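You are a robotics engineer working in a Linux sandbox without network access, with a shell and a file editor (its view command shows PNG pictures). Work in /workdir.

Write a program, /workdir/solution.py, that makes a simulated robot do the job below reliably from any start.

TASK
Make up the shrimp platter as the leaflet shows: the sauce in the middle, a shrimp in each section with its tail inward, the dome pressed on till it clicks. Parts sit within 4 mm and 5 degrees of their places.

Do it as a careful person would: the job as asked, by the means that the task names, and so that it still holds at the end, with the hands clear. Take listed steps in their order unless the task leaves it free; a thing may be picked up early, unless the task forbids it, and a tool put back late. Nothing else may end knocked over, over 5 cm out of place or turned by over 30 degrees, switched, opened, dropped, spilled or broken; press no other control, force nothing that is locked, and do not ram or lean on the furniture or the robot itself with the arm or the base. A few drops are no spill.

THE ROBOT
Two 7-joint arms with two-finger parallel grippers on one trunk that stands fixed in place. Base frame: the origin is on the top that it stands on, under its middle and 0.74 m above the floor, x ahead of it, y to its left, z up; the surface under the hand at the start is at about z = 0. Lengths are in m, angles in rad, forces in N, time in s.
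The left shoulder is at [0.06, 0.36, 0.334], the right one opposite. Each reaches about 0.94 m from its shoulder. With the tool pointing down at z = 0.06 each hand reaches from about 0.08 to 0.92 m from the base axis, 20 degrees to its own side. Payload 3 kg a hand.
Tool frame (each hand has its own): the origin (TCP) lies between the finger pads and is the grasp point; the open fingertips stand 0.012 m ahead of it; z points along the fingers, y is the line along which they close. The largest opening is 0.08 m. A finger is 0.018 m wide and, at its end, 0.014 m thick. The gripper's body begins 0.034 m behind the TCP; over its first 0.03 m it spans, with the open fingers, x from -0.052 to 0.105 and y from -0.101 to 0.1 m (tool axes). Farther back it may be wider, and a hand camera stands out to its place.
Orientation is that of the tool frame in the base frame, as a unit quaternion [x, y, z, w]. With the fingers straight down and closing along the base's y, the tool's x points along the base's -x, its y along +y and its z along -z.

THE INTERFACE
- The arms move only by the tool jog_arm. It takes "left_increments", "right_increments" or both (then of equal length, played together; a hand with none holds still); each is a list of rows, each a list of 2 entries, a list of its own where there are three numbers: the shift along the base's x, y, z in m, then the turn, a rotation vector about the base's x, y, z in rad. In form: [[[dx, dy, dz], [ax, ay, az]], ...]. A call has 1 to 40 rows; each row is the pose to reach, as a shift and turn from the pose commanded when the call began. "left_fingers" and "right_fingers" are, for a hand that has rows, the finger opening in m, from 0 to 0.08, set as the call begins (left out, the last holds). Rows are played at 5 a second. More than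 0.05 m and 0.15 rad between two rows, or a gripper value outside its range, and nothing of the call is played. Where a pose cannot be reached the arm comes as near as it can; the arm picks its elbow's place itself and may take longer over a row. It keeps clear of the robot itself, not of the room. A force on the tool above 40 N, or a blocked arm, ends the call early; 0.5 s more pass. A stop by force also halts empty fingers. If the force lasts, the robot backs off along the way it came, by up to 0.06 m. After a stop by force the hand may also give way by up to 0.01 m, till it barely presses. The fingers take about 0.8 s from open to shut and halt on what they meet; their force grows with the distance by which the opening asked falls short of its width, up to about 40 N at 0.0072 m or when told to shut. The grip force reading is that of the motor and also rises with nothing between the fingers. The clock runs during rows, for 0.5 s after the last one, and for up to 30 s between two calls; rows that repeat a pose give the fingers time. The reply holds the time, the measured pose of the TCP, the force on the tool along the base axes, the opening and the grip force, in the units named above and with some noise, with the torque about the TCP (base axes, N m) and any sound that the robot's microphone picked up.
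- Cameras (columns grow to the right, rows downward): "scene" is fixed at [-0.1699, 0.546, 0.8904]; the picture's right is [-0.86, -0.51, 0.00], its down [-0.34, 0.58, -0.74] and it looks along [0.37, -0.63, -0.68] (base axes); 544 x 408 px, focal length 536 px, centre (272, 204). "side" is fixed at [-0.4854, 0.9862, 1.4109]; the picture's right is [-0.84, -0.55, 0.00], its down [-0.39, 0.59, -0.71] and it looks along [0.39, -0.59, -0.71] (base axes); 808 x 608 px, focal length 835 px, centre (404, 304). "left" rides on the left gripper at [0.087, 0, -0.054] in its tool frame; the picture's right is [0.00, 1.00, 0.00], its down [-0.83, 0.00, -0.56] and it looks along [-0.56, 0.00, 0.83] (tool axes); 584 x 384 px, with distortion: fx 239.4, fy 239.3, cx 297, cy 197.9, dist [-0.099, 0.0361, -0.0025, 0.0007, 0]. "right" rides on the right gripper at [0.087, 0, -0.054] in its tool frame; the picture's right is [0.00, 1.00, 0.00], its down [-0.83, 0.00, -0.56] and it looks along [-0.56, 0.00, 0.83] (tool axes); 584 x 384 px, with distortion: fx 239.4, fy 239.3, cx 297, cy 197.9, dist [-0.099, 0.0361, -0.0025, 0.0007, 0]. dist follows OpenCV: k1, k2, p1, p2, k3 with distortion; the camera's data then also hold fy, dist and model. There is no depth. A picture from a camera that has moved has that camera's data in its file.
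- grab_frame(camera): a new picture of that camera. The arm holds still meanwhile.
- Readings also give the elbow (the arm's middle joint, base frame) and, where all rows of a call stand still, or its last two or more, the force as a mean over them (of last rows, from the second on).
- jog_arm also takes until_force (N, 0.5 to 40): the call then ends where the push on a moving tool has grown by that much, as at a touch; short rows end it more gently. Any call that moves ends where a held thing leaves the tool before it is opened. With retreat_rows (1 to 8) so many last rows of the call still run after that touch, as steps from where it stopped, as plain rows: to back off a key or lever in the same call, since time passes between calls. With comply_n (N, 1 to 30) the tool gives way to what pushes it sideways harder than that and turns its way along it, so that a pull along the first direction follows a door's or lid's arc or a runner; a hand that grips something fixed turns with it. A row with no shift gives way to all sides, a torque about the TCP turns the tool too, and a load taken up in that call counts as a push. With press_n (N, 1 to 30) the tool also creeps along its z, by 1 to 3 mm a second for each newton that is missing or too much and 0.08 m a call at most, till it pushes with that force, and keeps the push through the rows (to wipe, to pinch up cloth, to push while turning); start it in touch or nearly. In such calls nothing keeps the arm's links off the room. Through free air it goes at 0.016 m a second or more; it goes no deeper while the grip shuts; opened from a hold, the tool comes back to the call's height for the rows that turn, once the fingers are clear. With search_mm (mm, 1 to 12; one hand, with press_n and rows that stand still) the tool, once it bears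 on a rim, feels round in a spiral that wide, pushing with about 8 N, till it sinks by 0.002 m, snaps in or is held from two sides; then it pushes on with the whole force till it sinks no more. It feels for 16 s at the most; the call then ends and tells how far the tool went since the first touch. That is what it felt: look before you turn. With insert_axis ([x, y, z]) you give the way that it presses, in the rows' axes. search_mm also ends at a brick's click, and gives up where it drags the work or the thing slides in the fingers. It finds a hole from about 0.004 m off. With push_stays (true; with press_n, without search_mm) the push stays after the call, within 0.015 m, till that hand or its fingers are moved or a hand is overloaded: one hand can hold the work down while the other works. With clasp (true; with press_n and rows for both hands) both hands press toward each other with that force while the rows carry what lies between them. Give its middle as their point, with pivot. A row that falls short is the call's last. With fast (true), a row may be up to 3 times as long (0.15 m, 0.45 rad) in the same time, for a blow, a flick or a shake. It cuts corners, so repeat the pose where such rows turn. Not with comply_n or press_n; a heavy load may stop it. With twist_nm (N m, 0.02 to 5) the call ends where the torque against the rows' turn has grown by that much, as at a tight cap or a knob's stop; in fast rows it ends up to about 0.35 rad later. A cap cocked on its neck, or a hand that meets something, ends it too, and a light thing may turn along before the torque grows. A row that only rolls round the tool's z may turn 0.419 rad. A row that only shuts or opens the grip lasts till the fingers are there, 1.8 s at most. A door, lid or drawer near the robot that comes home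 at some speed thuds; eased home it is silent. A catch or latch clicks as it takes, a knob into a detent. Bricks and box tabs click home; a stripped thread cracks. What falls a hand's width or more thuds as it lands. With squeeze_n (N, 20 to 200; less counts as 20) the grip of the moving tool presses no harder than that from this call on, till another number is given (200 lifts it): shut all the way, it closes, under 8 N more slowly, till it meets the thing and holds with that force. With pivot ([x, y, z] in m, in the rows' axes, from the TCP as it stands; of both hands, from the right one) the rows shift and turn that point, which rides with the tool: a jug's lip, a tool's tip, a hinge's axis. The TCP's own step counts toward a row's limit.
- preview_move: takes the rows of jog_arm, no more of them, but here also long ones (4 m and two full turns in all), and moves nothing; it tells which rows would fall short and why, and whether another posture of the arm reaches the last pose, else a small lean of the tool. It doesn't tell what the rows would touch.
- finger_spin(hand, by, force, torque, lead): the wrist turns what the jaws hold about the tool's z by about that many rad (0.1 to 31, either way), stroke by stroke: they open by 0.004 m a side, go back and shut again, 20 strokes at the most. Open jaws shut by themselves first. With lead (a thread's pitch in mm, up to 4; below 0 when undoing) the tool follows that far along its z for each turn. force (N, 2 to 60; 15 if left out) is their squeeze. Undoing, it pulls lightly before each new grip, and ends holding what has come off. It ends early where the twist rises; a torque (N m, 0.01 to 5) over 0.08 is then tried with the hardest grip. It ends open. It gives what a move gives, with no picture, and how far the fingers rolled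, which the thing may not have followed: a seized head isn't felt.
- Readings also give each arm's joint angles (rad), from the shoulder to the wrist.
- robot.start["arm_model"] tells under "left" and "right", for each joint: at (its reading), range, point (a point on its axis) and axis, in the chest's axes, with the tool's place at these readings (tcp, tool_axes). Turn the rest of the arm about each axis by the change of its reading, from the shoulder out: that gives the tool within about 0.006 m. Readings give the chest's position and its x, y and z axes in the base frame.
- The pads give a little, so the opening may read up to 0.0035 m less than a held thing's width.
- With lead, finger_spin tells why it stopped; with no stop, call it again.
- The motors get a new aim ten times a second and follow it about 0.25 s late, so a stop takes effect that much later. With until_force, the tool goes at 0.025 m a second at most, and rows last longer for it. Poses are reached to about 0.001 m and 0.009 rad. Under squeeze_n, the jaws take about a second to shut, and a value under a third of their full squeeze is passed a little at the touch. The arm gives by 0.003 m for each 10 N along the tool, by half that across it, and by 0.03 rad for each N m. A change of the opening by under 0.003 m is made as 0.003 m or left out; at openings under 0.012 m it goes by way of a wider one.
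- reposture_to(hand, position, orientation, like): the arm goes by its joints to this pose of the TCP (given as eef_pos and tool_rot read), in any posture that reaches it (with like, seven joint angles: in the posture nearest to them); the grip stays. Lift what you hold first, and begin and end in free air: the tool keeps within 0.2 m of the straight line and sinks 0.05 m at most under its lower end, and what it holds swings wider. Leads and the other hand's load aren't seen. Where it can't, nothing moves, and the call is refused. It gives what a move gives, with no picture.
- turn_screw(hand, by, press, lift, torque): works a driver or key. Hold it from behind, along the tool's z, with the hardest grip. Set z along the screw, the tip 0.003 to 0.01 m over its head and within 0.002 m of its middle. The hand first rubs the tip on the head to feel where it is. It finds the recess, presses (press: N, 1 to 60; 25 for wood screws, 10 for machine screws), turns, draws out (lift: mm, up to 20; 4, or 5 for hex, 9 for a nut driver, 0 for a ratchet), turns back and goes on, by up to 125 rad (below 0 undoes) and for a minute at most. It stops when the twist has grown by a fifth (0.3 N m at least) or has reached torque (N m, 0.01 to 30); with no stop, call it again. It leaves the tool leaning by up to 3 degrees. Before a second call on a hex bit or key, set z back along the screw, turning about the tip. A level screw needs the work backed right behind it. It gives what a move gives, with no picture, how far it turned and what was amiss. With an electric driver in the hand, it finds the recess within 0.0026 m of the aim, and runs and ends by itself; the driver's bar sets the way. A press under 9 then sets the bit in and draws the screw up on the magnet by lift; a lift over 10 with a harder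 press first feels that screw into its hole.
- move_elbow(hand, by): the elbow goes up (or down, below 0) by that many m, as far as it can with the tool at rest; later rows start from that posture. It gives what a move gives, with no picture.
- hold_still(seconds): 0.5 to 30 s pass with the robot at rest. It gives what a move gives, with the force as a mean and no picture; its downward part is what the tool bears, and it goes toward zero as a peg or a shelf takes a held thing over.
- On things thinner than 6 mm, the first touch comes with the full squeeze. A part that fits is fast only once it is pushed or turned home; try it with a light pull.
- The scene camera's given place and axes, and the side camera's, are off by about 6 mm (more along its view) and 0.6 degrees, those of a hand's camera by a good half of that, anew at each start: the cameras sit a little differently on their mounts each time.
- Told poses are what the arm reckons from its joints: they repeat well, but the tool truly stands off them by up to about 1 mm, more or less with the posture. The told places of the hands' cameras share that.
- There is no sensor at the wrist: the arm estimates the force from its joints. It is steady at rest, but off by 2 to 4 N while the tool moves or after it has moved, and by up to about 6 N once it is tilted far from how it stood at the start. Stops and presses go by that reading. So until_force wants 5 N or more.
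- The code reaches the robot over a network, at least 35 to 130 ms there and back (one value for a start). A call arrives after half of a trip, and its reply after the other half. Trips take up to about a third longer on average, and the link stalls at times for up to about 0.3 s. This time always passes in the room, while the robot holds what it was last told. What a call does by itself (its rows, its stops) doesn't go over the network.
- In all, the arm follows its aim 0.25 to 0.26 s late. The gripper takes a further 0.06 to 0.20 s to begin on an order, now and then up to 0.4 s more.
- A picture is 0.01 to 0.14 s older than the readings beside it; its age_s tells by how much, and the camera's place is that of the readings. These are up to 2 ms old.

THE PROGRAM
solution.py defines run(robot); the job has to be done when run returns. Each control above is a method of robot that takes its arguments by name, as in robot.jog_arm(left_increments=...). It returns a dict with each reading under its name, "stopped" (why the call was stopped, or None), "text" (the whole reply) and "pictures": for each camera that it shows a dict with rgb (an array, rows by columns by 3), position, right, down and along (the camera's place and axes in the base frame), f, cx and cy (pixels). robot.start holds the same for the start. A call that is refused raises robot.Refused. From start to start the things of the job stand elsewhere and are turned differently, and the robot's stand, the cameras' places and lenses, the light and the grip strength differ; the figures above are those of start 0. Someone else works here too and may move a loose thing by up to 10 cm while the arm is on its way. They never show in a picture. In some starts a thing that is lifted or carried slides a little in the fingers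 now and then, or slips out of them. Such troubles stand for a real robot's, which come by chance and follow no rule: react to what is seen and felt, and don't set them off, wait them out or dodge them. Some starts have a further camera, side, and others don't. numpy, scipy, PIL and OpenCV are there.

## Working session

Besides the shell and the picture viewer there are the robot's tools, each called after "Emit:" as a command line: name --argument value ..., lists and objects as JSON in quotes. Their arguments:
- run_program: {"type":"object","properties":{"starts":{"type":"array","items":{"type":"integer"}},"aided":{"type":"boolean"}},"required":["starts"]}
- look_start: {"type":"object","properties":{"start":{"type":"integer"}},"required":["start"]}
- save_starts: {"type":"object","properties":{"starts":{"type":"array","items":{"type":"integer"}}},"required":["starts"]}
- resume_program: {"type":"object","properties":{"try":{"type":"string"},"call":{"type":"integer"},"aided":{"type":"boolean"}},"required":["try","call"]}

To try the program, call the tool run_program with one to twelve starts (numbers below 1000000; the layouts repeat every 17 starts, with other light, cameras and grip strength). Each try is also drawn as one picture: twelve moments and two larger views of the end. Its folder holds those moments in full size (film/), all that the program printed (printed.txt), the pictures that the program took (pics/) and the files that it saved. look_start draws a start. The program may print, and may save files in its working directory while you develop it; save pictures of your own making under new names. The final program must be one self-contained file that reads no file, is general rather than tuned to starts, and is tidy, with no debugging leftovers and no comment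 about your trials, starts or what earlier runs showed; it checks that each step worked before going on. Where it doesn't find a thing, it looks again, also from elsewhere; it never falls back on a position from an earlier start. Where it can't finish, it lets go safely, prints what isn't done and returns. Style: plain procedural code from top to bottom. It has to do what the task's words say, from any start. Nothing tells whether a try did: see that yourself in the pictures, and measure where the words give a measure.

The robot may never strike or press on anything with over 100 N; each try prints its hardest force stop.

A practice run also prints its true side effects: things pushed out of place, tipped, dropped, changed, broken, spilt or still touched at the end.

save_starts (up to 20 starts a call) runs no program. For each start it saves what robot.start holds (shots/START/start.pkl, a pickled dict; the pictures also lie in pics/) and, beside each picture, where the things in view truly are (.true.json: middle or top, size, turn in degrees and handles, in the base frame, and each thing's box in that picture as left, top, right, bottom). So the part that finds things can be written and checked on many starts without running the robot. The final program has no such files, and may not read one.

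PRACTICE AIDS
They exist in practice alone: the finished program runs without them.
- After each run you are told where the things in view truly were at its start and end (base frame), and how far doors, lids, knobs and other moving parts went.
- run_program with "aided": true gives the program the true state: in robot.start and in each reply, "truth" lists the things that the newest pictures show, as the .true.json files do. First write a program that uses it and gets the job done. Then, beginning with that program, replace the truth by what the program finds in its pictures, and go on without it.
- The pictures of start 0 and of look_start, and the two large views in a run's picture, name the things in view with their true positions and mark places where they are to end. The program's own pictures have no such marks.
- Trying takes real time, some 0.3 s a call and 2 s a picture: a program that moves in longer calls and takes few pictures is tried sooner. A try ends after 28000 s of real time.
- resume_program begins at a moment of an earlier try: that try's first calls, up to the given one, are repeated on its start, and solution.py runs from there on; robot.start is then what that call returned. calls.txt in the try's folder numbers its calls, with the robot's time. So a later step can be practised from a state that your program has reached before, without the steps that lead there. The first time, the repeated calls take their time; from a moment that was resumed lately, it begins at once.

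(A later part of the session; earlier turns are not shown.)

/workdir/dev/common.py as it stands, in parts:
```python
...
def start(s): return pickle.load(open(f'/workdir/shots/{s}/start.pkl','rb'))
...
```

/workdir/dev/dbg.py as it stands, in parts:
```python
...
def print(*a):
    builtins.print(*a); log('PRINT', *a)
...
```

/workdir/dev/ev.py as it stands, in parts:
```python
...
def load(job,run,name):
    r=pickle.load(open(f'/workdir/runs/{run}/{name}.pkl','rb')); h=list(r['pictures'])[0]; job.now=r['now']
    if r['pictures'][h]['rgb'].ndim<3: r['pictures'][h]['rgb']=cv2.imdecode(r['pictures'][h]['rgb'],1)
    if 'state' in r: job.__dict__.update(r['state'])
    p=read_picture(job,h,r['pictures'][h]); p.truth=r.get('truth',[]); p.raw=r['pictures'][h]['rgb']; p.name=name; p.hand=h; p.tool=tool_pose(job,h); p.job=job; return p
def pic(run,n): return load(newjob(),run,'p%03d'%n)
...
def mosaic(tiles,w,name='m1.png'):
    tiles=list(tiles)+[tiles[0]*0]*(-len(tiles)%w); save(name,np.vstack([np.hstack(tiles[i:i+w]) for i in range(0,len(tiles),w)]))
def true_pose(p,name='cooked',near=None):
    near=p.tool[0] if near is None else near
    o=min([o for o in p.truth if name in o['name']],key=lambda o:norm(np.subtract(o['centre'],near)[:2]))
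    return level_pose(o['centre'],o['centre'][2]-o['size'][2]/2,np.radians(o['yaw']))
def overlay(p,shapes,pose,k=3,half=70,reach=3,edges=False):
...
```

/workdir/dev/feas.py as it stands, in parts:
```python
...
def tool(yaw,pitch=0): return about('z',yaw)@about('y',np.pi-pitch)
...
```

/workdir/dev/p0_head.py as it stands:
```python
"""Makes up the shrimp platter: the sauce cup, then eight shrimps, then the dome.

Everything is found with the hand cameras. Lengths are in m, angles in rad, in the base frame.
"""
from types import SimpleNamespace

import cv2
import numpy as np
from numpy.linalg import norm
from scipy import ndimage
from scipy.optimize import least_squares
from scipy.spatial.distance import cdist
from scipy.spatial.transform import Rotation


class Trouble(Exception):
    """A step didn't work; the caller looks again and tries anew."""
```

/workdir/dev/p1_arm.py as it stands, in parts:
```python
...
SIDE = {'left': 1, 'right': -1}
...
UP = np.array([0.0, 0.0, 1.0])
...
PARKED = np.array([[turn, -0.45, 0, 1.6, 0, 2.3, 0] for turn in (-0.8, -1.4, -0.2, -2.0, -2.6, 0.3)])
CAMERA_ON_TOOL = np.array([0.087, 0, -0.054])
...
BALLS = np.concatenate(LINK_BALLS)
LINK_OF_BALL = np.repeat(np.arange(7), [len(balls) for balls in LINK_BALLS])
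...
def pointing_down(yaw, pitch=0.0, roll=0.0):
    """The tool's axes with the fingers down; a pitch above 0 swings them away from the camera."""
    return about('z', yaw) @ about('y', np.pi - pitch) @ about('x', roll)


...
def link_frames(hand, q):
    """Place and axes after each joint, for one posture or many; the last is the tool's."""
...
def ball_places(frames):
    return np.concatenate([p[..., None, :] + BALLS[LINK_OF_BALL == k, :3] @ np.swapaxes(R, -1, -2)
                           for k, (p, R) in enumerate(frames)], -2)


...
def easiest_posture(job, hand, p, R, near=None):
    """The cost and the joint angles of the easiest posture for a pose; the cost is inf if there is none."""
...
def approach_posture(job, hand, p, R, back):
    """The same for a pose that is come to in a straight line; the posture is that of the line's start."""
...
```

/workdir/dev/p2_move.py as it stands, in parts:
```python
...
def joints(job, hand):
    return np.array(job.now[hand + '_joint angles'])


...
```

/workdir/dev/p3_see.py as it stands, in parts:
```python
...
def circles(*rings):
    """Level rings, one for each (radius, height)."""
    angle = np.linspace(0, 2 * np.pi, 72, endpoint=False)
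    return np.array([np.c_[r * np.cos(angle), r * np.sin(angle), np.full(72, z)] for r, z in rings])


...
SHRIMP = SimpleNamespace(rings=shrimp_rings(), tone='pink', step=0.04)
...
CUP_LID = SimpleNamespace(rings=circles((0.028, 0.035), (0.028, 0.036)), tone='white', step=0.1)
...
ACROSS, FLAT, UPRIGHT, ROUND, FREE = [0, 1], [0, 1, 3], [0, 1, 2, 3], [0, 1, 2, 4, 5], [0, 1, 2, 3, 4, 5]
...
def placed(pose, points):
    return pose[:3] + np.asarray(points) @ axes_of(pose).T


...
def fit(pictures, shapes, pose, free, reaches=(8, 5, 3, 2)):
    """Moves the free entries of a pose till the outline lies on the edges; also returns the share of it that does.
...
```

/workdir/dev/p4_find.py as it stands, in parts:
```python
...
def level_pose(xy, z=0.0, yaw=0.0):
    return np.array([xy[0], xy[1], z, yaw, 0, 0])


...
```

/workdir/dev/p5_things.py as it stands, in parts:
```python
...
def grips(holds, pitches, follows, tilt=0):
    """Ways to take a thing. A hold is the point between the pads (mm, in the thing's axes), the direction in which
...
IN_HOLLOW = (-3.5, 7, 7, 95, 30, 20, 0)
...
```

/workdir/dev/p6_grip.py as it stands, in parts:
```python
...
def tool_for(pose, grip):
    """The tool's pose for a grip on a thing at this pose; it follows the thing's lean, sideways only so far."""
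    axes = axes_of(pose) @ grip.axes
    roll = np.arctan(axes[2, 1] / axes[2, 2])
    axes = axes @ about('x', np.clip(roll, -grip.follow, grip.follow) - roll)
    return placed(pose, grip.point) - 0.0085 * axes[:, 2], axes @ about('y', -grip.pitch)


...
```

```bash
cd /workdir; grep -n "choose\|PRINT\|STOP\|SHORT\|REFUSED" runs/017_start0/log.txt | cut -c1-230 | sed -n 4,60p; echo; grep -v "fingers\|feel" runs/017_start2/log.txt | cut -c1-200 | tail -32 | head -22
```

```text
29:[99]   REFUSED reposture_to it found no way there; nothing moved [ 1.3  0.8  0.   1.5 -0.   0.8 -1.4]
30:[100]   REFUSED reposture_to it found no way there; nothing moved [ 1.3  0.8  0.   1.5 -0.   0.8 -1.4]
31:[101]   REFUSED reposture_to it found no way there; nothing moved [ 1.3  0.8  0.   1.5 -0.   0.8 -1.4]
32:[102]   REFUSED reposture_to it found no way there; nothing moved [ 1.3  0.8  0.   1.5 -0.   0.8 -1.4]
44:[127] choose shrimp (0.4920 -0.3020 0.0050 y-180.0 l0.0) right (-3.5, 7, 7, 95, 30, 20, 0) flip 180 pitch 0 follow 0.26 cost 0.9 rise 1.5 t 0.4 [ 0.1  0.2  0.   2.6 -0.   0.4  0. ]
56:[155] choose shrimp (0.2680 -0.2100 0.0050 y110.0 l0.0) left (-3.5, 7, 7, 95, 30, 20, 0) flip 180 pitch 0 follow 0.26 cost 0.9 rise 1.5 t 0.4 [ 1.2  0.5 -0.   2.   0.   0.6  0.1]
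68:[182] choose shrimp (0.2640 -0.4200 0.0050 y-70.0 l0.0) left (-3.5, 7, 7, 95, 30, 20, 0) flip 0 pitch 8 follow 0.26 cost 2.2 rise 2.6 t 0.4 [ 1.3  1.  -0.   1.1 -0.   0.8  0.2]
69:[183]   REFUSED reposture_to it found no way there; nothing moved [ 1.3  1.  -0.   1.1 -0.   0.8  0.2]
70:[183]   REFUSED reposture_to it found no way there; nothing moved [ 1.2  0.8 -0.   1.5 -0.   0.7  0.2]
71:[184]   REFUSED reposture_to it found no way there; nothing moved [ 1.2  0.8 -0.   1.5 -0.   0.7  0.2]
72:[185]   REFUSED reposture_to it found no way there; nothing moved [ 1.3  1.  -0.   1.1 -0.   0.8  0.2]
73:[185]   REFUSED reposture_to it found no way there; nothing moved [ 1.2  0.9  0.1  1.3 -0.1  0.8  0.2]
74:[186]   REFUSED reposture_to it found no way there; nothing moved [ 1.3  1.  -0.   1.1 -0.   0.8  0.2]
75:[187]   SHORT 26.3 ['left hand out of reach, approached as far as the arm can: row 2 (row 2: the arm would meet the other arm; short by 0.009 m and 0.017 rad)']
76:[187] PRINT the arm is blocked; looking again
77:[188]   SHORT 57.5 ['left hand out of reach, approached as far as the arm can: row 1 (row 1: the arm would meet the other arm; short by 0.011 m and 0.0 rad)']
88:[237] choose shrimp (0.2640 -0.4200 0.0050 y-70.0 l0.0) left (-3.5, 7, 7, 95, 30, 20, 0) flip 180 pitch -8 follow 0.26 cost 2.2 rise 2.6 t 0.4 [ 1.3  1.  -0.   1.1 -0.   0.8 -2.9]
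89:[238]   REFUSED reposture_to it found no way there; nothing moved [ 1.3  1.  -0.   1.1 -0.   0.8 -2.9]
90:[239]   REFUSED reposture_to it found no way there; nothing moved [ 1.3  1.  -0.   1.1 -0.   0.8 -2.9]
91:[240]   REFUSED reposture_to it found no way there; nothing moved [ 1.3  1.  -0.   1.1 -0.   0.8 -2.9]
92:[240]   REFUSED reposture_to it found no way there; nothing moved [ 1.2  1.   0.1  1.2 -0.   0.8 -2.7]
93:[241]   REFUSED reposture_to it found no way there; nothing moved [ 1.3  1.  -0.   1.1 -0.   0.8 -2.9]
94:[242]   SHORT 26.0 ['left hand out of reach, approached as far as the arm can: row 2 (row 2: the arm would meet the other arm; short by 0.005 m and 0.035 rad)']
95:[242] PRINT the arm is blocked; looking again
96:[243]   SHORT 59.1 ['left hand out of reach, approached as far as the arm can: row 1 (row 1: the arm would meet the other arm; short by 0.012 m and 0.0 rad)']
105:[291] choose shrimp (0.2640 -0.4200 0.0050 y-70.0 l0.0) right (-3.5, 7, 7, 95, 30, 20, 0) flip 180 pitch 8 follow 0.26 cost 2.2 rise 2.6 t 0.5 [ 0.3  0.2 -0.9  2.7 -2.5 -0.5 -0. ]
111:[314] PRINT the shrimp has slipped out of the fingers; looking again
121:[364] choose shrimp (0.5080 -0.2640 0.0050 y120.0 l0.0) left (2, -6, 7, 150, 70, 53, 5) flip 180 pitch 0 follow 0.26 cost 5.0 rise 0.0 t 0.7 [ 1.   1.  -0.   1.1  0.   1.   0.9]
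123:[369] PRINT the shrimp is not where it was seen; looking again
133:[417] choose shrimp (0.5080 -0.2640 0.0050 y120.0 l0.0) right (2, -6, 7, 150, 70, 53, 5) flip 180 pitch 0 follow 0.26 cost 5.0 rise 0.0 t 0.7 [ 0.2  0.2 -0.   2.5  0.   0.4  0.2]
135:[424] choose shrimp (0.5050 -0.2675 0.0099 y123.0 l12.6) right (4, -4, 7, 135, 68, 51, 5.5) flip 180 pitch 12 follow 0.26 cost 6.5 rise 0.0 t 0.8 [ 0.6  0.2 -0.3  2.5 -0.1  0.4  0.6]
137:[428] PRINT the shrimp is not where it was seen; looking again
147:[481] choose shrimp (0.5080 -0.2640 0.0050 y120.0 l0.0) right (2, -6, 7, 150, 70, 53, 5) flip 180 pitch 0 follow 0.26 cost 5.0 rise 0.0 t 0.9 [ 0.2  0.2 -0.   2.5  0.   0.4  0.2]
149:[488] PRINT the shrimp is not where it was seen; looking again
159:[540] choose shrimp (0.4840 -0.4800 0.0050 y-20.0 l0.0) right (-3.5, 7, 7, 95, 30, 20, 0) flip 0 pitch 0 follow 0.26 cost 0.0 rise 0.0 t 0.4 [-0.3  0.2  0.   2.6 -0.   0.4  0. ]
171:[568] choose shrimp (0.1320 -0.2220 0.0050 y100.0 l0.0) left (17, -17, 7, 0, 31, 21, 5) flip 0 pitch -24 follow 0.26 cost 7.0 rise 0.0 t 0.8 [ 0.6  0.6  0.7  2.1 -0.   0.6  1.4]
181:[595] choose shrimp (0.3200 -0.2400 0.0080 y45.0 l0.0) left (-3.5, 7, 7, 95, 30, 20, 0) flip 180 pitch 0 follow 0.26 cost 0.0 rise 0.0 t 0.4 [ 1.2  0.6  0.   1.8 -0.   0.7 -1.1]
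193:[621] choose shrimp (0.1080 -0.1020 0.0050 y-100.0 l0.0) left (-3.5, 7, 7, 95, 30, 20, 0) flip 0 pitch 0 follow 0.26 cost 0.0 rise 0.0 t 0.4 [ 1.5  0.2 -0.   2.5  0.   0.4 -0.2]
194:[621]   REFUSED reposture_to it found no way there; nothing moved [ 1.5  0.2 -0.   2.5  0.   0.4 -0.2]
195:[622]   REFUSED reposture_to it found no way there; nothing moved [ 1.5  0.2 -0.   2.5  0.   0.4 -0.2]
196:[623]   REFUSED reposture_to it found no way there; nothing moved [ 1.5  0.2 -0.   2.5  0.   0.4 -0.2]
197:[624]   REFUSED reposture_to it found no way there; nothing moved [ 1.5  0.2 -0.   2.5  0.   0.4 -0.2]
209:[649] choose shrimp (0.5080 -0.2640 0.0050 y120.0 l0.0) right (1, -7, 7, 165, 70, 53, 5.5) flip 180 pitch 0 follow 0.26 cost 6.4 rise 1.5 t 0.7 [ 0.2  0.2 -0.   2.5  0.   0.4 -0. ]
211:[656] PRINT the shrimp is not where it was seen; looking again
212:[657] PRINT Not done: 1 of the sections lack a shrimp that lies right; the dome is not pressed home
213:[657] PRINT VERDICT  cup 2.8 z25 0.9/-2/0 1.5/-1/0 0.6/-1/0 0.9/0/0 1.1/0/0 211.5/-24/154 1.3/0/0 1.2/-1/0 dome 310.2 z42
214:[657] PRINT calls 657 pics 135 time 971 cpu 85

[459]  locate shrimp pic [82, 83, 84, 85, 86, 87] (0.4389 0.1294 0.0070 y-45.0 l0.0) moved 0.8 share 0.95  REL [0.  0.1] -0.7
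[459]  locate shrimp pic [82, 83, 84, 85, 86, 87] (0.3173 0.1250 0.0070 y-135.9 l0.0) moved 0.2 share 0.95  REL [-0.5  0.5] -1.6
[459]  locate shrimp pic [82, 83, 84, 85, 86, 87] (0.2896 0.1838 0.0070 y-178.3 l0.0) moved 0.6 share 0.92  REL [-0.6  1.4] 1.0
[459]  locate shrimp pic [82, 83, 84, 85, 86, 87] (0.3114 0.2447 0.0070 y134.9 l0.0) moved 0.2 share 0.95  REL [-1.2  2.4] -0.8
[459]  locate shrimp pic [82, 83, 84, 85, 86, 87] (0.3788 0.1018 0.0070 y-88.5 l0.0) moved 0.2 share 0.97  REL [-0.   0.1] 0.7
[459]  locate shrimp pic [82, 83, 84, 85, 86, 87] (0.3703 0.2751 0.0070 y90.8 l0.0) moved 0.3 share 0.94  REL [0.4 2.1] 0.0
[459] choose dome (0.3220 0.5080 0.0000 y0.0 l0.0) left (0, 0, 71, 150, 56, 28, 0) flip 0 pitch -16 follow 0.26 cost 1.3 rise 0.0 t 1.5 [-0.  -0.2 -0.6  2.8 -0.   0.8  0.5]
[466]  locate dome pic [88] (0.3172 0.5072 -0.0010 y0.0 l0.3) moved 5.0 share 0.91 err [ 0.1 -1.  -1. ] yaw 0.0 tilt 0 
[469]  locate dome pic [89] (0.3173 0.5074 -0.0008 y0.0 l0.4) moved 0.4 share 0.91 err [ 0.2 -0.8 -0.8] yaw 0.0 tilt 0 
[469]  locate dome pic [88, 89] (0.3173 0.5073 -0.0009 y0.0 l0.3) moved 0.1 share 0.90  
[483]  in hand pic 90 dome shift [-1.6 -0.8 -0.2] turn 0.0 lean 0.5 share 0.94 gap 29.0 | before err [-0.2  1.2 -0.7] yaw 0.0 tilt 0 | after err [ 1.3  0.2 -0.9] yaw 0.0 tilt 0
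[483]  platter pic [90] (0.3758 0.1885 0.0000 y0.8 l0.0) [0.3 0.2] share 0.90
[487]   STOP jog_arm  'snap' {'press_n': 26, 'insert_axis': [0, 0, -1]}
[487]  press z [92.4, 662.5] [[-9.1, 3.0, 23.4], [1.8, -1.4, -1.0]]
[490]   SHORT 6.8 []
[492]  platter pic [91] (0.3758 0.1885 0.0000 y0.8 l0.0) [0. 0.] share 0.19
[492] PRINT the platter is not where it was seen; looking again
[492] survey
[513] PRINT the platter is not seen; looking again
[513] survey
[536] PRINT the platter is not seen; looking again
[536] survey
```

```bash
cd /workdir/dev; sed -n 106,111p ../runs/017_start0/log.txt | cut -c1-250; sed -n 318,334p ../runs/017_start0/calls.txt | tr '\n' ';'; cat > t.py <<'EOF'
exec(open('ev.py').read())
np.set_printoptions(precision=3)
run='017_start0'
import re
for n in range(20,36):
    p=pic(run,n); print(n,p.hand,p.tool[0],joints(p.job,'left').round(1),joints(p.job,'right').round(1))
job=p.job
pose=level_pose([0.265,-0.421],0.008,np.radians(-67)); g=grips([IN_HOLLOW],[8],[0.26])[0]; pp,R=tool_for(pose,g)
c,q=approach_posture(job,'left',pp,R,-0.07*R[:,2]); print(q)
for qq in (q,np.array([1.25,0.9,0,1.3,0,0.8,0.2]),np.array([1.3,0.8,0,1.5,0,0.8,-1.4])):
  P=ball_places(link_frames('left',qq))
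  for pk in PARKED:
    O=ball_places(link_frames('right',pk)); D=cdist(P,O)-BALLS[:,3][:,None]-BALLS[:,3]; i,j=np.unravel_index(D.argmin(),D.shape)
    print(pk[0],'%.3f'%D.min(),LINK_OF_BALL[i],LINK_OF_BALL[j],end=' | ')
  print()
EOF
python t.py
```

```text
[300]  locate shrimp pic [60] (0.2649 -0.4208 0.0080 y-66.9 l0.0) moved 3.2 share 0.92 err [-0.1  0.2  0. ] yaw 0.1 tilt 0 
[303]  locate shrimp pic [61] (0.2649 -0.4206 0.0080 y-66.9 l0.0) moved 0.2 share 0.95 err [-0.1  0.4  0. ] yaw 0.1 tilt 0 
[306]  feel 0.4 [ 0.1 -0.4  0.2] z 23.3 F [-0.5  0.6  1.7]
[307]  fingers 16.5 -> 20.0  15 N
[310]  in hand pic 62 shrimp shift [0. 0. 0.] turn 0.0 lean 0.3 share 0.81 gap 19.9 | before err [-0.1 -1.  -0.1] yaw 2.9 tilt 1 | after err [-0.1 -1.  -0.1] yaw 2.9 tilt 1
[314] PRINT the shrimp has slipped out of the fingers; looking again
318 472.0 s reposture_to;319 473.0 s hold_still;320 473.1 s grab_frame;321 475.5 s reposture_to;322 476.5 s hold_still;323 476.6 s grab_frame;324 478.8 s reposture_to;325 479.8 s hold_still;326 479.9 s grab_frame;327 481.9 s reposture_to;328 484.0 s reposture_to;329 487.2 s reposture_to;330 488.7 s jog_arm;331 489.8 s hold_still;332 489.8 s grab_frame;333 491.6 s reposture_to;334 492.6 s hold_still;20 left [ 0.44  -0.003  0.086] [ 0.8  0.4  0.   2.3 -0.   0.5 -2.3] [-0.8 -0.5 -0.   1.6 -0.   2.3  0. ]
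21 left [ 0.253 -0.321  0.092] [ 0.9  0.9  0.5  1.5 -0.5  0.9 -1.1] [-0.2 -0.4 -0.   1.6  0.   2.3  0. ]
22 left [ 0.254 -0.32   0.069] [ 0.9  0.9  0.5  1.5 -0.6  0.9 -1.2] [-0.2 -0.4 -0.   1.6  0.   2.3  0. ]
23 left [ 0.254 -0.32   0.09 ] [ 0.9  0.9  0.5  1.5 -0.5  0.9 -1.2] [-0.2 -0.4 -0.   1.6  0.   2.3  0. ]
24 left [ 0.42  -0.064  0.073] [ 0.8  0.5  0.1  2.2 -0.1  0.5 -3. ] [-0.2 -0.4 -0.   1.6  0.   2.3  0. ]
25 left [ 0.42  -0.064  0.086] [ 0.8  0.4  0.1  2.2 -0.1  0.5 -3. ] [-0.2 -0.4 -0.   1.6  0.   2.3  0. ]
26 right [ 0.496 -0.309  0.092] [-0.8 -0.4 -0.   1.6 -0.   2.3  0. ] [ 0.1  0.2  0.   2.6 -0.   0.4  0. ]
27 right [ 0.491 -0.309  0.069] [-0.8 -0.4 -0.   1.6 -0.   2.3  0. ] [ 0.1  0.2 -0.   2.6 -0.   0.3  0.2]
28 right [ 0.492 -0.308  0.09 ] [-0.8 -0.4 -0.   1.6 -0.   2.3  0. ] [ 0.1  0.2 -0.   2.6  0.   0.4  0.2]
29 right [0.41  0.053 0.072] [-0.8 -0.4 -0.   1.6 -0.   2.3  0. ] [ 0.8  0.4  0.1  2.2 -0.1  0.5 -3.1]
30 right [0.41  0.054 0.086] [-0.8 -0.4 -0.   1.6 -0.   2.3  0. ] [ 0.8  0.4  0.1  2.2 -0.1  0.5 -3.1]
31 left [ 0.263 -0.216  0.092] [ 1.2  0.5 -0.   2.   0.   0.6  0.1] [-0.8 -0.4 -0.   1.6 -0.   2.3  0. ]
32 left [ 0.263 -0.216  0.069] [ 1.2  0.6  0.   2.  -0.   0.6  0. ] [-0.8 -0.4 -0.   1.6 -0.   2.3  0. ]
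33 left [ 0.264 -0.216  0.09 ] [ 1.2  0.5  0.   2.  -0.   0.6  0.1] [-0.8 -0.4 -0.   1.6 -0.   2.3  0. ]
34 left [0.292 0.043 0.073] [ 1.   0.2 -0.   2.7 -0.   0.2  0.2] [-0.8 -0.4 -0.   1.6 -0.   2.3  0. ]
35 left [0.293 0.043 0.085] [0.9 0.1 0.  2.7 0.  0.3 0.2] [-0.8 -0.4 -0.   1.6 -0.   2.3  0. ]
[ 1.322  1.02  -0.012  1.135 -0.029  0.851  0.252]
-0.8 0.022 4 0 | -1.4 0.014 4 0 | -0.2 0.058 4 0 | -2.0 0.020 5 0 | -2.6 0.056 5 0 | 0.3 0.074 5 0 | 
-0.8 0.056 4 0 | -1.4 0.054 4 0 | -0.2 0.090 4 0 | -2.0 0.071 5 0 | -2.6 0.101 6 0 | 0.3 0.116 6 0 | 
-0.8 0.029 4 0 | -1.4 0.017 5 0 | -0.2 0.056 4 0 | -2.0 0.037 5 0 | -2.6 0.068 5 1 | 0.3 0.092 4 0 | 
```

```bash
cd /workdir/dev; cat > t.py <<'EOF'
exec(open('ev.py').read())
tiles=[]
for s in (0,4):
    st=pickle.load(open(f'/workdir/shots/{s}/start.pkl','rb'))
    sh=st['pictures'].get('side',st['pictures']['scene']); k=1.0 if 'side' in st['pictures'] else 808/544
    im=np.ascontiguousarray(cv2.resize(sh['rgb'],(808,608)))
    A=np.c_[sh['right'],sh['down'],sh['along']]
    for h in SIDE:
        P=ball_places(link_frames(h,np.array(st[h+'_joint angles'])))
        L=(P-sh['position'])@A
        for l,b,lk in zip(L,BALLS,LINK_OF_BALL):
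            cv2.circle(im,(int(k*(sh['cx']+sh['f']*l[0]/l[2])),int(k*(sh['cy']+sh['f']*l[1]/l[2]))),int(k*sh['f']*b[3]/l[2]),[(255,0,0),(0,160,0),(0,0,255)][lk%3],1)
    tiles.append(im[:560,60:700])
mosaic([cv2.resize(t,None,fx=1.25,fy=1.25) for t in tiles],2)
EOF
python t.py
```

```text
(no output)
```

View /workdir/dev/m1.png

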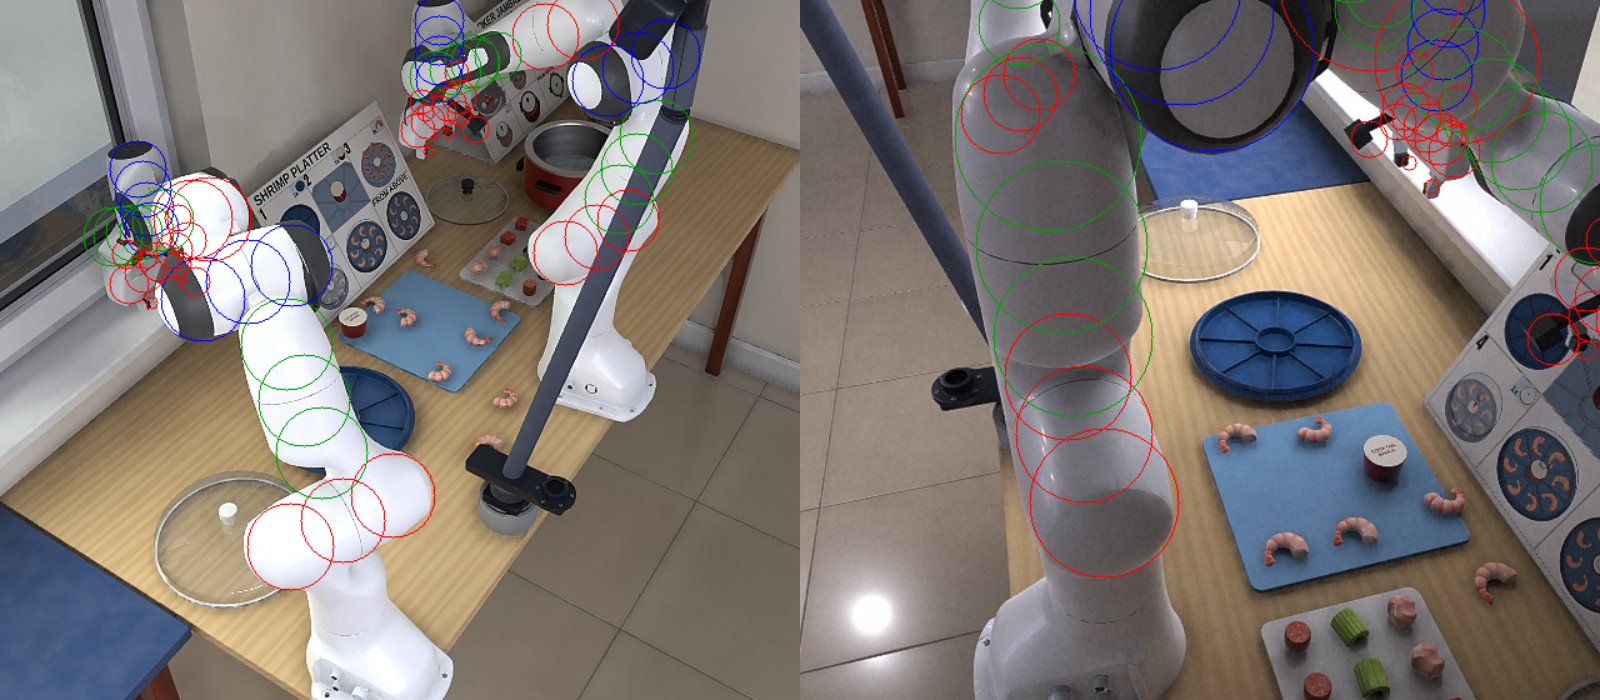

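```bash
cd /workdir/dev; for r in 017_start0 017_start2; do grep "cup\|platter pic" ../runs/$r/log.txt | head -9 | cut -c1-210; done; grep "in hand.*shrimp" ../runs/017_start*/log.txt | sed 's/.*in hand pic//; s/shrimp shift.*share//; s/| after.*//; s/| before err//' | tr '\n' ';' | tr -s ' '; sed -n '121,150p' ../runs/017_start0/log.txt | grep "locate shrimp pic \[[0-9]*\]" | cut -c1-150
cat > t.py <<'EOF'
exec(open('ev.py').read())
run='017_start0'
UPT=SimpleNamespace(rings=SHRIMP.rings*[1,-1,-1]+0.016*UP,tone='pink',step=0.04)
tiles=[]
for n in (75,88,89,102):
    p=pic(run,n); res=[]
    for sh in (SHRIMP,UPT):
        best=max((fit([p],[sh],level_pose([0.506,-0.265],0.003,np.radians(y)),FREE,(12,8,5,3,2)) for y in ((100,120,140) if sh is SHRIMP else (-90,-70,-50))),key=lambda e:e[1]); res.append(best)
        print(n,best[0][:3]*1000,np.degrees(best[0][3:]),'%.2f'%best[1])
    tiles.append(overlay(p,[UPT],res[1][0],3,65))
mosaic(tiles,4)
EOF
python t.py
```

```text
[50]  platter pic [6, 7, 8, 9, 10, 11] (0.3564 -0.0100 0.0000 y0.0 l0.0) [0. 0.] share 1.00
[50] choose sauce cup (0.4840 -0.2160 0.0060 y0.0 l0.0) left (0, 0, 21.5, 80, 76, 55, 0) flip 0 pitch 0 follow 0.26 cost 0.0 rise 0.0 t 0.6 [ 0.9  0.8  0.   1.5 -0.   0.9  0.8]
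[55]  locate sauce cup pic [12] (0.4819 -0.2174 0.0066 y0.0 l0.9) moved 2.6 share 1.00 err [ 2.1  0.6 -1.4] yaw 0.0 tilt 0 
[58]  locate sauce cup pic [13] (0.4823 -0.2177 0.0068 y0.0 l0.6) moved 0.6 share 1.00 err [ 2.5  0.3 -1.2] yaw 0.0 tilt 0 
[58]  locate sauce cup pic [12, 13] (0.4818 -0.2176 0.0070 y0.0 l1.0) moved 0.6 share 1.00  
[67]  in hand pic 14 sauce cup shift [-2.2  0.5 -0.5] turn 0.0 lean 0.5 share 0.96 gap 55.3 | before err [ 1.1  0.4 -0.6] yaw 0.0 tilt 1 | after err [ 2.6  2.  -0.1] yaw 0.0 tilt 1
[67]  platter pic [14] (0.3565 -0.0106 0.0000 y-1.2 l0.0) [ 0.1 -0.5] share 0.92
[73]  platter pic [15] (0.3566 -0.0106 0.0000 y-1.2 l0.0) [ 0.1 -0. ] share 1.00
[73]  locate sauce cup pic [15] (0.3559 -0.0116 0.0062 y45.3 l0.9) moved 1.9 share 1.00 err [ 1.1  1.6 -0.8] yaw 0.0 tilt 0 REL [-0.5 -0.9] 0.0
[47]  platter pic [6, 7, 8, 9, 10, 11] (0.3756 0.1883 0.0000 y0.0 l0.0) [ 0. -0.] share 1.00
[47] choose sauce cup (0.3880 -0.2020 0.0060 y0.0 l0.0) left (0, 0, 21.5, 100, 76, 55, 0) flip 0 pitch 0 follow 0.26 cost 0.0 rise 0.0 t 0.7 [ 1.   0.6  0.   1.8 -0.   0.7  1.2]
[51]  locate sauce cup pic [12] (0.3925 -0.2051 0.0068 y0.0 l1.0) moved 5.6 share 1.00 err [ 1.8 -0.1 -1.2] yaw 0.0 tilt 0 
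[54]  locate sauce cup pic [13] (0.3923 -0.2052 0.0073 y0.0 l0.9) moved 0.5 share 1.00 err [ 1.6 -0.2 -0.7] yaw 0.0 tilt 0 
[54]  locate sauce cup pic [12, 13] (0.3925 -0.2052 0.0071 y0.0 l0.8) moved 0.2 share 1.00  
[63]  in hand pic 14 sauce cup shift [-0.3  1.2 -1. ] turn 0.0 lean 0.1 share 0.87 gap 55.2 | before err [-1.7 -0.5 -0.3] yaw 0.0 tilt 1 | after err [-1.8 -1.8  0.7] yaw 0.0 tilt 1
[63]  platter pic [14] (0.3756 0.1883 0.0000 y1.0 l0.0) [0. 0.] share 0.81
[70]  platter pic [15] (0.3759 0.1879 0.0000 y1.0 l0.0) [ 0.3 -0.4] share 0.87
[70]  locate sauce cup pic [15] (0.3763 0.1886 0.0064 y-179.7 l0.8) moved 2.1 share 1.00 err [-0.9 -1.5 -0.6] yaw 0.0 tilt 0 REL [0.2 0.6] 0.0
 18 0.64 gap 19.8 [ 0.8 -0.3 -0.1] yaw -0.5 tilt 0 ; 19 0.75 gap 19.8 [ 0. -0.8 0. ] yaw -0.6 tilt 4 ; 23 0.90 gap 19.8 [-0.1 -1.2 -0.1] yaw -0.1 tilt 1 ; 24 0.93 gap 19.8 [-0.7 0.4 -0.6] yaw -0.6 tilt 1 ; 28 0.95 gap 19.8 [ 1. 0.8 -0.1] yaw -0.5 tilt 0 ; 29 0.77 gap 19.8 [ 0.7 -0.3 -0.4] yaw -0.4 tilt 0 ; 33 1.00 gap 19.9 [ 0.9 -0.8 -0.7] yaw -1.9 tilt 1 ; 34 0.91 gap 19.9 [ 1.7 -0.1 -0.4] yaw -1.3 tilt 1 ; 62 0.81 gap 19.9 [-0.1 -1. -0.1] yaw 2.9 tilt 1 ; 117 0.94 gap 19.8 [-0.3 -0.5 -0.4] yaw 0.1 tilt 0 ; 118 0.94 gap 19.8 [ 1.1 0.8 -0.6] yaw 0.5 tilt 0 ; 122 0.88 gap 17.4 [ 2.9 -0.6 0.2] yaw 4.9 tilt 0 ; 123 0.95 gap 17.4 [ 1.7 -2.4 -0. ] yaw 5.5 tilt 0 ; 126 0.99 gap 19.8 [-0.2 -1.3 -0.7] yaw -0.4 tilt 1 ; 127 0.75 gap 19.8 [ 0.3 -0.1 -0.5] yaw -1.1 tilt 1 ; 131 0.99 gap 19.8 [-0.4 -0.3 0.2] yaw 0.0 tilt 0 ; 132 0.91 gap 19.8 [-0.4 0.3 0.5] yaw -0.1 tilt 0 ; 18 0.95 gap 19.9 [0.7 0.5 0.3] yaw -1.4 tilt 1 ; 19 0.97 gap 19.9 [-0.3 -0.7 -0.3] yaw -0.9 tilt 1 ; 23 0.94 gap 19.9 [ 0.6 0.3 -0.3] yaw 0.9 tilt 0 ; 24 0.97 gap 19.8 [-0.1 -0.8 -0.6] yaw 0.1 tilt 1 ; 28 0.96 gap 20.1 [0.1 0. 0.1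] yaw 1.0 tilt 1 ; 29 0.95 gap 20.1 [-0.3 -1. 0.1] yaw 0.7 tilt 0 ; 33 1.00 gap 19.9 [-0.1 -0.3 -1.1] yaw 1.9 tilt 1 ; 34 0.91 gap 19.9 [ 0.5 0.4 -0.4] yaw 2.1 tilt 1 ; 41 0.96 gap 19.6 [-0.2 -1. -2.1] yaw -0.5 tilt 26 ; 42 0.59 gap 19.5 [-0.9 -2. -1.4] yaw 3.3 tilt 7 ; 47 0.96 gap 19.8 [ 0.9 -2.2 -0.1] yaw -1.0 tilt 13 ; 48 0.94 gap 19.8 [ 0.6 1.3 -1. ] yaw -1.6 tilt 4 ; 60 0.85 gap 17.5 [-0.4 -0.5 -0.2] yaw 0.3 tilt 1 ; 61 0.69 gap 17.5 [ 0.3 0.7 -0.8] yaw 0.1 tilt 1 ; 64 0.93 gap 19.8 [-0. -1. -0.3] yaw -0.2 tilt 1 ; 65 0.94 gap 19.8 [0.9 0.1 0.1] yaw 0.5 tilt 1 ; 69 0.99 gap 19.9 [1.5 1. 0.2] yaw -0.7 tilt 1 ; 70 0.80 gap 19.8 [1. 0.2 0. ] yaw -0.9 tilt 0 ; 74 0.79 gap 19.6 [-0.9 0.2 -1.1] yaw -1.3 tilt 3 ; 75 0.74 gap 19.6 [-1.2 0.1 -0.3] yaw -0.7 tilt 3 ; 79 0.95 gap 19.6 [ 1.1 -1. 0. ] yaw -0.7 tilt 4 ; 80 0.94 gap 19.6 [ 1.2 -1. -0.6] yaw -0.0 tilt 5 ;[369]  locate shrimp pic [75] (0.5080 -0.2640 0.0050 y120.0 l0.0) moved 0.0 share 0.56 err [3. 1. 3.] yaw -170.0 tilt 154 
[424]  locate shrimp pic [88] (0.5050 -0.2675 0.0099 y123.0 l12.6) moved 6.7 share 0.61 err [ 1.6 -1.8  7.7] yaw -167.0 tilt 154 
[428]  locate shrimp pic [89] (0.5050 -0.2675 0.0099 y123.0 l12.6) moved 0.0 share 0.54 err [ 1.6 -1.8  7.7] yaw -167.0 tilt 154 
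[488]  locate shrimp pic [102] (0.5080 -0.2640 0.0050 y120.0 l0.0) moved 0.0 share 0.57 err [3. 1. 3.] yaw -170.0 tilt 154 
75 [ 508.3 -270.3    6.3] [134.   -9.6  12.1] 0.56
75 [ 502.6 -265.8    4.8] [-72.4 -15.4  22.9] 0.93
88 [ 504.  -266.4   12. ] [116.4  -4.2  10.6] 0.61
88 [ 501.2 -265.5    6.6] [-73.5 -15.5  23.5] 0.85
89 [ 503.8 -266.4   11.7] [118.9  -8.8  12.1] 0.58
89 [ 501.7 -265.     6. ] [-73.  -15.3  22.8] 0.88
102 [ 504.6 -268.3    4.7] [115.6 -10.3  23.4] 0.57
102 [ 501.3 -264.6    3.7] [-75.3 -12.5  27.5] 0.87
```

View /workdir/dev/m1.png

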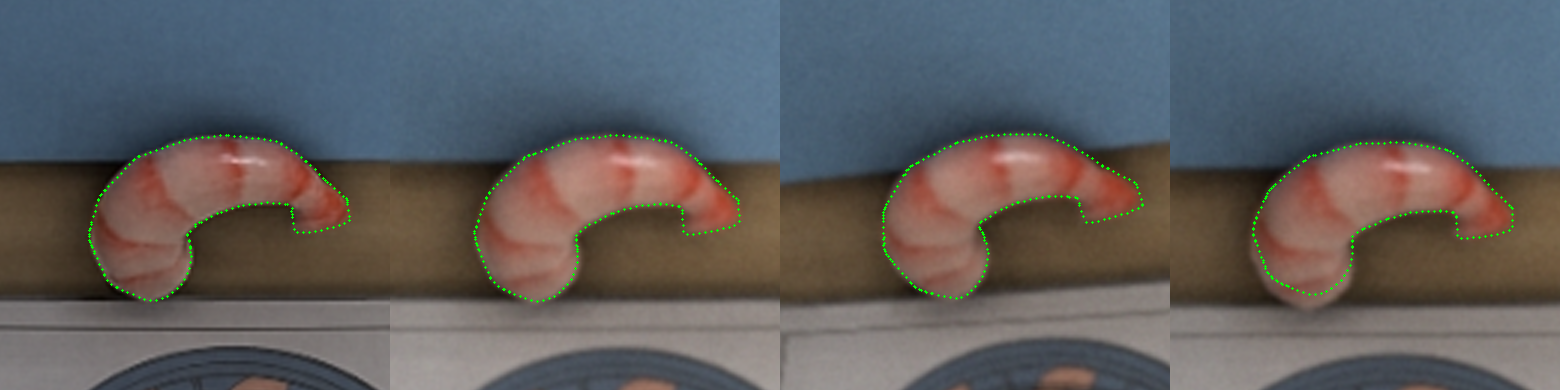

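```bash
cd /workdir/dev; cat > t.py <<'EOF'
exec(open('ev.py').read())
for run in ('015_start0','016_start7','017_start0','017_start2'):
  for n in (12,13,15,16):
    p=pic(run,n)
    try: T=true_pose(p,'cocktail')
    except: continue
    if norm(T[:2]-p.tool[0][:2])>0.05: continue
    d=-p.tool[1][:2,0]; A=np.array([d,[-d[1],d[0]]]); out=[]
    a,s=fit([p],[CUP_LID],T,ROUND,(8,5,3,2)); out.append('%s %s'%(A@(placed(a,0.018*UP)-T[:3])[:2]*1000,np.round((a-T)[2]*1000,1)))
    for r,h in ((0.028,0.036),(0.0277,0.0365),(0.0277,0.037)):
        a,s=fit([p],[SimpleNamespace(rings=circles((r,h-0.0005),(r,h)),tone='white',step=0.1)],T,ACROSS,(8,5,3,2)); out.append('%s %.2f'%(A@(a-T)[:2]*1000,s))
    print(run,n,out)
print([o for o in p.truth if 'cocktail' in o['name']])
# horizontal tool
job=pic('017_start0',30).job
for X in (75,85):
  for z in (0.05,0.06):
    for hand in SIDE:
      for xy in ((0.35,-0.3),(0.35,-0.2),(0.3,0.0)):
        print(X,z,hand,xy,[round(float(min(99,easiest_posture(job,hand,np.r_[xy,z],pointing_down(np.radians(y),np.radians(X)))[0])),1) for y in range(0,360,30)])
print(pointing_down(0,np.radians(80))@CAMERA_ON_TOOL,pointing_down(0,np.radians(80))[:,2])
EOF
python t.py
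```

```text
015_start0 12 ['[2.  0.9] -1.3', '[1.4 0.9] 0.94', '[0.9 0.9] 1.00', '[0.6 0.9] 0.98']
015_start0 13 ['[2.4 1.2] -1.1', '[1.8 1.3] 0.87', '[1.2 1.3] 0.98', '[0.9 1.3] 0.86']
015_start0 15 ['[1.7 0.9] -0.8', '[1.4 0.9] 1.00', '[0.8 1. ] 1.00', '[0.5 1. ] 1.00']
016_start7 12 ['[ 0.9 -0. ] -1.2', '[0.5 0. ] 0.92', '[-0.1  0. ] 0.92', '[-0.4  0. ] 0.92']
016_start7 13 ['[ 0.8 -0.2] -0.9', '[ 0.3 -0.2] 0.91', '[-0.3 -0.2] 0.91', '[-0.6 -0.2] 0.91']
016_start7 15 ['[ 0.5 -0.5] -0.4', '[ 0.3 -0.5] 1.00', '[-0.2 -0.5] 1.00', '[-0.5 -0.5] 1.00']
017_start0 12 ['[2.  0.9] -1.4', '[1.5 1. ] 0.93', '[0.9 1. ] 1.00', '[0.7 1. ] 0.99']
017_start0 13 ['[2.3 0.7] -1.1', '[1.7 0.7] 0.87', '[1.1 0.8] 0.99', '[0.9 0.8] 0.82']
017_start0 15 ['[1.8 0.6] -0.8', '[1.5 0.6] 1.00', '[0.9 0.6] 1.00', '[0.6 0.6] 1.00']
017_start2 12 ['[ 1.9 -0.4] -1.2', '[ 1.3 -0.4] 0.97', '[ 0.7 -0.3] 1.00', '[ 0.5 -0.3] 0.98']
017_start2 13 ['[ 1.6 -0.5] -0.8', '[ 1.2 -0.5] 0.94', '[ 0.5 -0.4] 1.00', '[ 0.3 -0.5] 0.93']
017_start2 15 ['[1.1 1.3] -0.6', '[0.9 1.3] 1.00', '[0.3 1.3] 1.00', '[0.  1.3] 1.00']
[{'name': 'cocktail sauce cup', 'centre': [0.377, 0.19, 0.025], 'size': [0.056, 0.056, 0.036], 'yaw': -127.0, 'tilt': 0, 'foot_top_z': [0.007, 0.043]}]
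75 0.05 left (0.35, -0.3) [99.0, 99.0, 99.0, 99.0, 99.0, 99.0, 99.0, 99.0, 99.0, 99.0, 99.0, 99.0]
75 0.05 left (0.35, -0.2) [99.0, 99.0, 99.0, 99.0, 99.0, 99.0, 99.0, 99.0, 99.0, 99.0, 99.0, 99.0]
75 0.05 left (0.3, 0.0) [99.0, 99.0, 99.0, 99.0, 99.0, 99.0, 99.0, 99.0, 99.0, 99.0, 99.0, 99.0]
75 0.05 right (0.35, -0.3) [99.0, 99.0, 99.0, 99.0, 99.0, 99.0, 99.0, 99.0, 99.0, 99.0, 99.0, 99.0]
75 0.05 right (0.35, -0.2) [99.0, 99.0, 99.0, 99.0, 99.0, 99.0, 99.0, 99.0, 99.0, 99.0, 99.0, 99.0]
75 0.05 right (0.3, 0.0) [99.0, 99.0, 99.0, 99.0, 99.0, 99.0, 99.0, 99.0, 99.0, 99.0, 99.0, 99.0]
75 0.06 left (0.35, -0.3) [99.0, 99.0, 99.0, 99.0, 99.0, 99.0, 99.0, 99.0, 99.0, 99.0, 99.0, 99.0]
75 0.06 left (0.35, -0.2) [99.0, 99.0, 99.0, 99.0, 99.0, 99.0, 99.0, 99.0, 99.0, 99.0, 99.0, 99.0]
75 0.06 left (0.3, 0.0) [99.0, 99.0, 99.0, 99.0, 99.0, 99.0, 99.0, 99.0, 99.0, 99.0, 99.0, 99.0]
75 0.06 right (0.35, -0.3) [99.0, 99.0, 99.0, 99.0, 99.0, 99.0, 99.0, 99.0, 99.0, 99.0, 99.0, 99.0]
75 0.06 right (0.35, -0.2) [99.0, 99.0, 99.0, 99.0, 99.0, 99.0, 99.0, 99.0, 99.0, 99.0, 99.0, 99.0]
75 0.06 right (0.3, 0.0) [99.0, 99.0, 99.0, 99.0, 99.0, 99.0, 99.0, 99.0, 99.0, 99.0, 99.0, 99.0]
85 0.05 left (0.35, -0.3) [99.0, 99.0, 99.0, 99.0, 99.0, 99.0, 99.0, 99.0, 99.0, 99.0, 99.0, 99.0]
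85 0.05 left (0.35, -0.2) [99.0, 99.0, 99.0, 99.0, 99.0, 99.0, 99.0, 99.0, 99.0, 99.0, 99.0, 99.0]
85 0.05 left (0.3, 0.0) [99.0, 99.0, 99.0, 99.0, 99.0, 99.0, 99.0, 99.0, 99.0, 99.0, 99.0, 99.0]
85 0.05 right (0.35, -0.3) [99.0, 99.0, 99.0, 99.0, 99.0, 99.0, 99.0, 99.0, 99.0, 99.0, 99.0, 99.0]
85 0.05 right (0.35, -0.2) [99.0, 99.0, 99.0, 99.0, 99.0, 99.0, 99.0, 99.0, 99.0, 99.0, 99.0, 99.0]
85 0.05 right (0.3, 0.0) [99.0, 99.0, 99.0, 99.0, 99.0, 99.0, 99.0, 99.0, 99.0, 99.0, 99.0, 99.0]
85 0.06 left (0.35, -0.3) [99.0, 99.0, 99.0, 99.0, 99.0, 99.0, 99.0, 99.0, 99.0, 99.0, 99.0, 99.0]
85 0.06 left (0.35, -0.2) [99.0, 99.0, 99.0, 99.0, 99.0, 99.0, 99.0, 99.0, 99.0, 99.0, 99.0, 99.0]
85 0.06 left (0.3, 0.0) [99.0, 99.0, 99.0, 99.0, 99.0, 99.0, 99.0, 99.0, 99.0, 99.0, 99.0, 99.0]
85 0.06 right (0.35, -0.3) [99.0, 99.0, 99.0, 99.0, 99.0, 99.0, 99.0, 99.0, 99.0, 99.0, 99.0, 99.0]
85 0.06 right (0.35, -0.2) [99.0, 99.0, 99.0, 99.0, 99.0, 99.0, 99.0, 99.0, 99.0, 99.0, 99.0, 99.0]
85 0.06 right (0.3, 0.0) [99.0, 99.0, 99.0, 99.0, 99.0, 99.0, 99.0, 99.0, 99.0, 99.0, 99.0, 99.0]
[-0.1  0.  -0.1] [ 1.   0.  -0.2]
```

```bash
cd /workdir/dev; cat > t.py <<'EOF'
exec(open('ev.py').read())
job=pic('017_start0',30).job
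for X,z in ((-80,0.05),(-88,0.06),(-95,0.075)):
    for hand in SIDE:
      for xy in ((0.35,-0.3),(0.4,-0.2),(0.3,0.0),(0.25,-0.2)):
        print(X,z,hand,xy,' '.join('%4.1f'%min(99,easiest_posture(job,hand,np.r_[xy,z],pointing_down(np.radians(y),np.radians(X)))[0]) for y in range(0,360,30)).replace('99.0','   -'))
print(pointing_down(0,np.radians(-80))[:,2])
EOF
python t.py
```

```text
-80 0.05 left (0.35, -0.3)    -    -  2.6  3.2 11.0  3.2    -    -    -    -    -    -
-80 0.05 left (0.4, -0.2)    -  2.3  2.5  3.1  5.0  3.3  2.9    -    -    -    -    -
-80 0.05 left (0.3, 0.0)  2.1  2.2  2.5  3.0  3.3  3.3    -  2.7  2.4  2.2  2.0  2.0
-80 0.05 left (0.25, -0.2)  2.3  2.3  2.7  3.3  5.0  6.2  7.2    -    -    -    -    -
-80 0.05 right (0.35, -0.3)    -    -  2.2  2.4  2.6  5.5    -    -  2.8  2.2  2.2    -
-80 0.05 right (0.4, -0.2)    -  2.0  2.2  2.3  2.6  2.9  3.2    -  3.0  2.4  2.2    -
-80 0.05 right (0.3, 0.0)  2.1  2.0  2.0  2.2  2.4  4.7    -  3.3  3.3  3.0  2.5  2.2
-80 0.05 right (0.25, -0.2)  2.1  2.0  2.1  2.3  3.4  5.4  8.1    -    -  4.8  2.2  2.1
-88 0.06 left (0.35, -0.3)    -    -  2.4  2.8  4.3  3.0    -    -    -    -    -    -
-88 0.06 left (0.4, -0.2)    -  2.3  2.3  2.7  3.1  2.9  2.7    -    -    -    -    -
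-88 0.06 left (0.3, 0.0)  1.8  1.9  2.2  2.7  2.9  3.1    -  2.4  2.1  1.9  1.7  1.7
-88 0.06 left (0.25, -0.2)  2.1  2.1  2.5  2.9  4.8  6.9    -    -    -    -    -    -
-88 0.06 right (0.35, -0.3)    -    -  1.9  2.1  2.3  5.5    -    -  2.3  1.9  1.9    -
-88 0.06 right (0.4, -0.2)    -  1.9  1.9  2.0  2.3  2.5  2.9    -  2.6  2.1  3.1    -
-88 0.06 right (0.3, 0.0)  1.8  1.7  1.7  1.9  2.1    -    -  2.9  3.0  2.7  2.2  1.9
-88 0.06 right (0.25, -0.2)  1.8  1.7  1.8  2.0  2.8  6.1    -    -    -  4.5  1.9  1.8
-95 0.075 left (0.35, -0.3)    -    -  3.1  3.5  4.8  3.8    -    -    -    -    -    -
-95 0.075 left (0.4, -0.2)    -  2.9  3.0  3.4  3.7  3.7  3.5    -    -    -    -    -
-95 0.075 left (0.3, 0.0)  2.5  2.7  2.9  3.3  3.6  4.0    -  3.1  2.9  2.7  2.4  2.9
-95 0.075 left (0.25, -0.2)  2.8  2.8  3.2  3.5  4.3    -    -    -    -    -    -    -
-95 0.075 right (0.35, -0.3)    -    -  2.6  2.8  3.0  6.8    -    -  2.9  2.7  2.6    -
-95 0.075 right (0.4, -0.2)    -  2.4  2.6  2.7  3.0  3.3  3.8    -  3.3  2.9    -    -
-95 0.075 right (0.3, 0.0)  2.5  2.5  2.4  2.7  2.9    -    -  3.6  3.6  3.3  2.9  3.1
-95 0.075 right (0.25, -0.2)  2.5  2.4  2.5  2.7  3.3    -    -    -    -  5.1  2.6  2.5
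[-1.   0.  -0.2]
```

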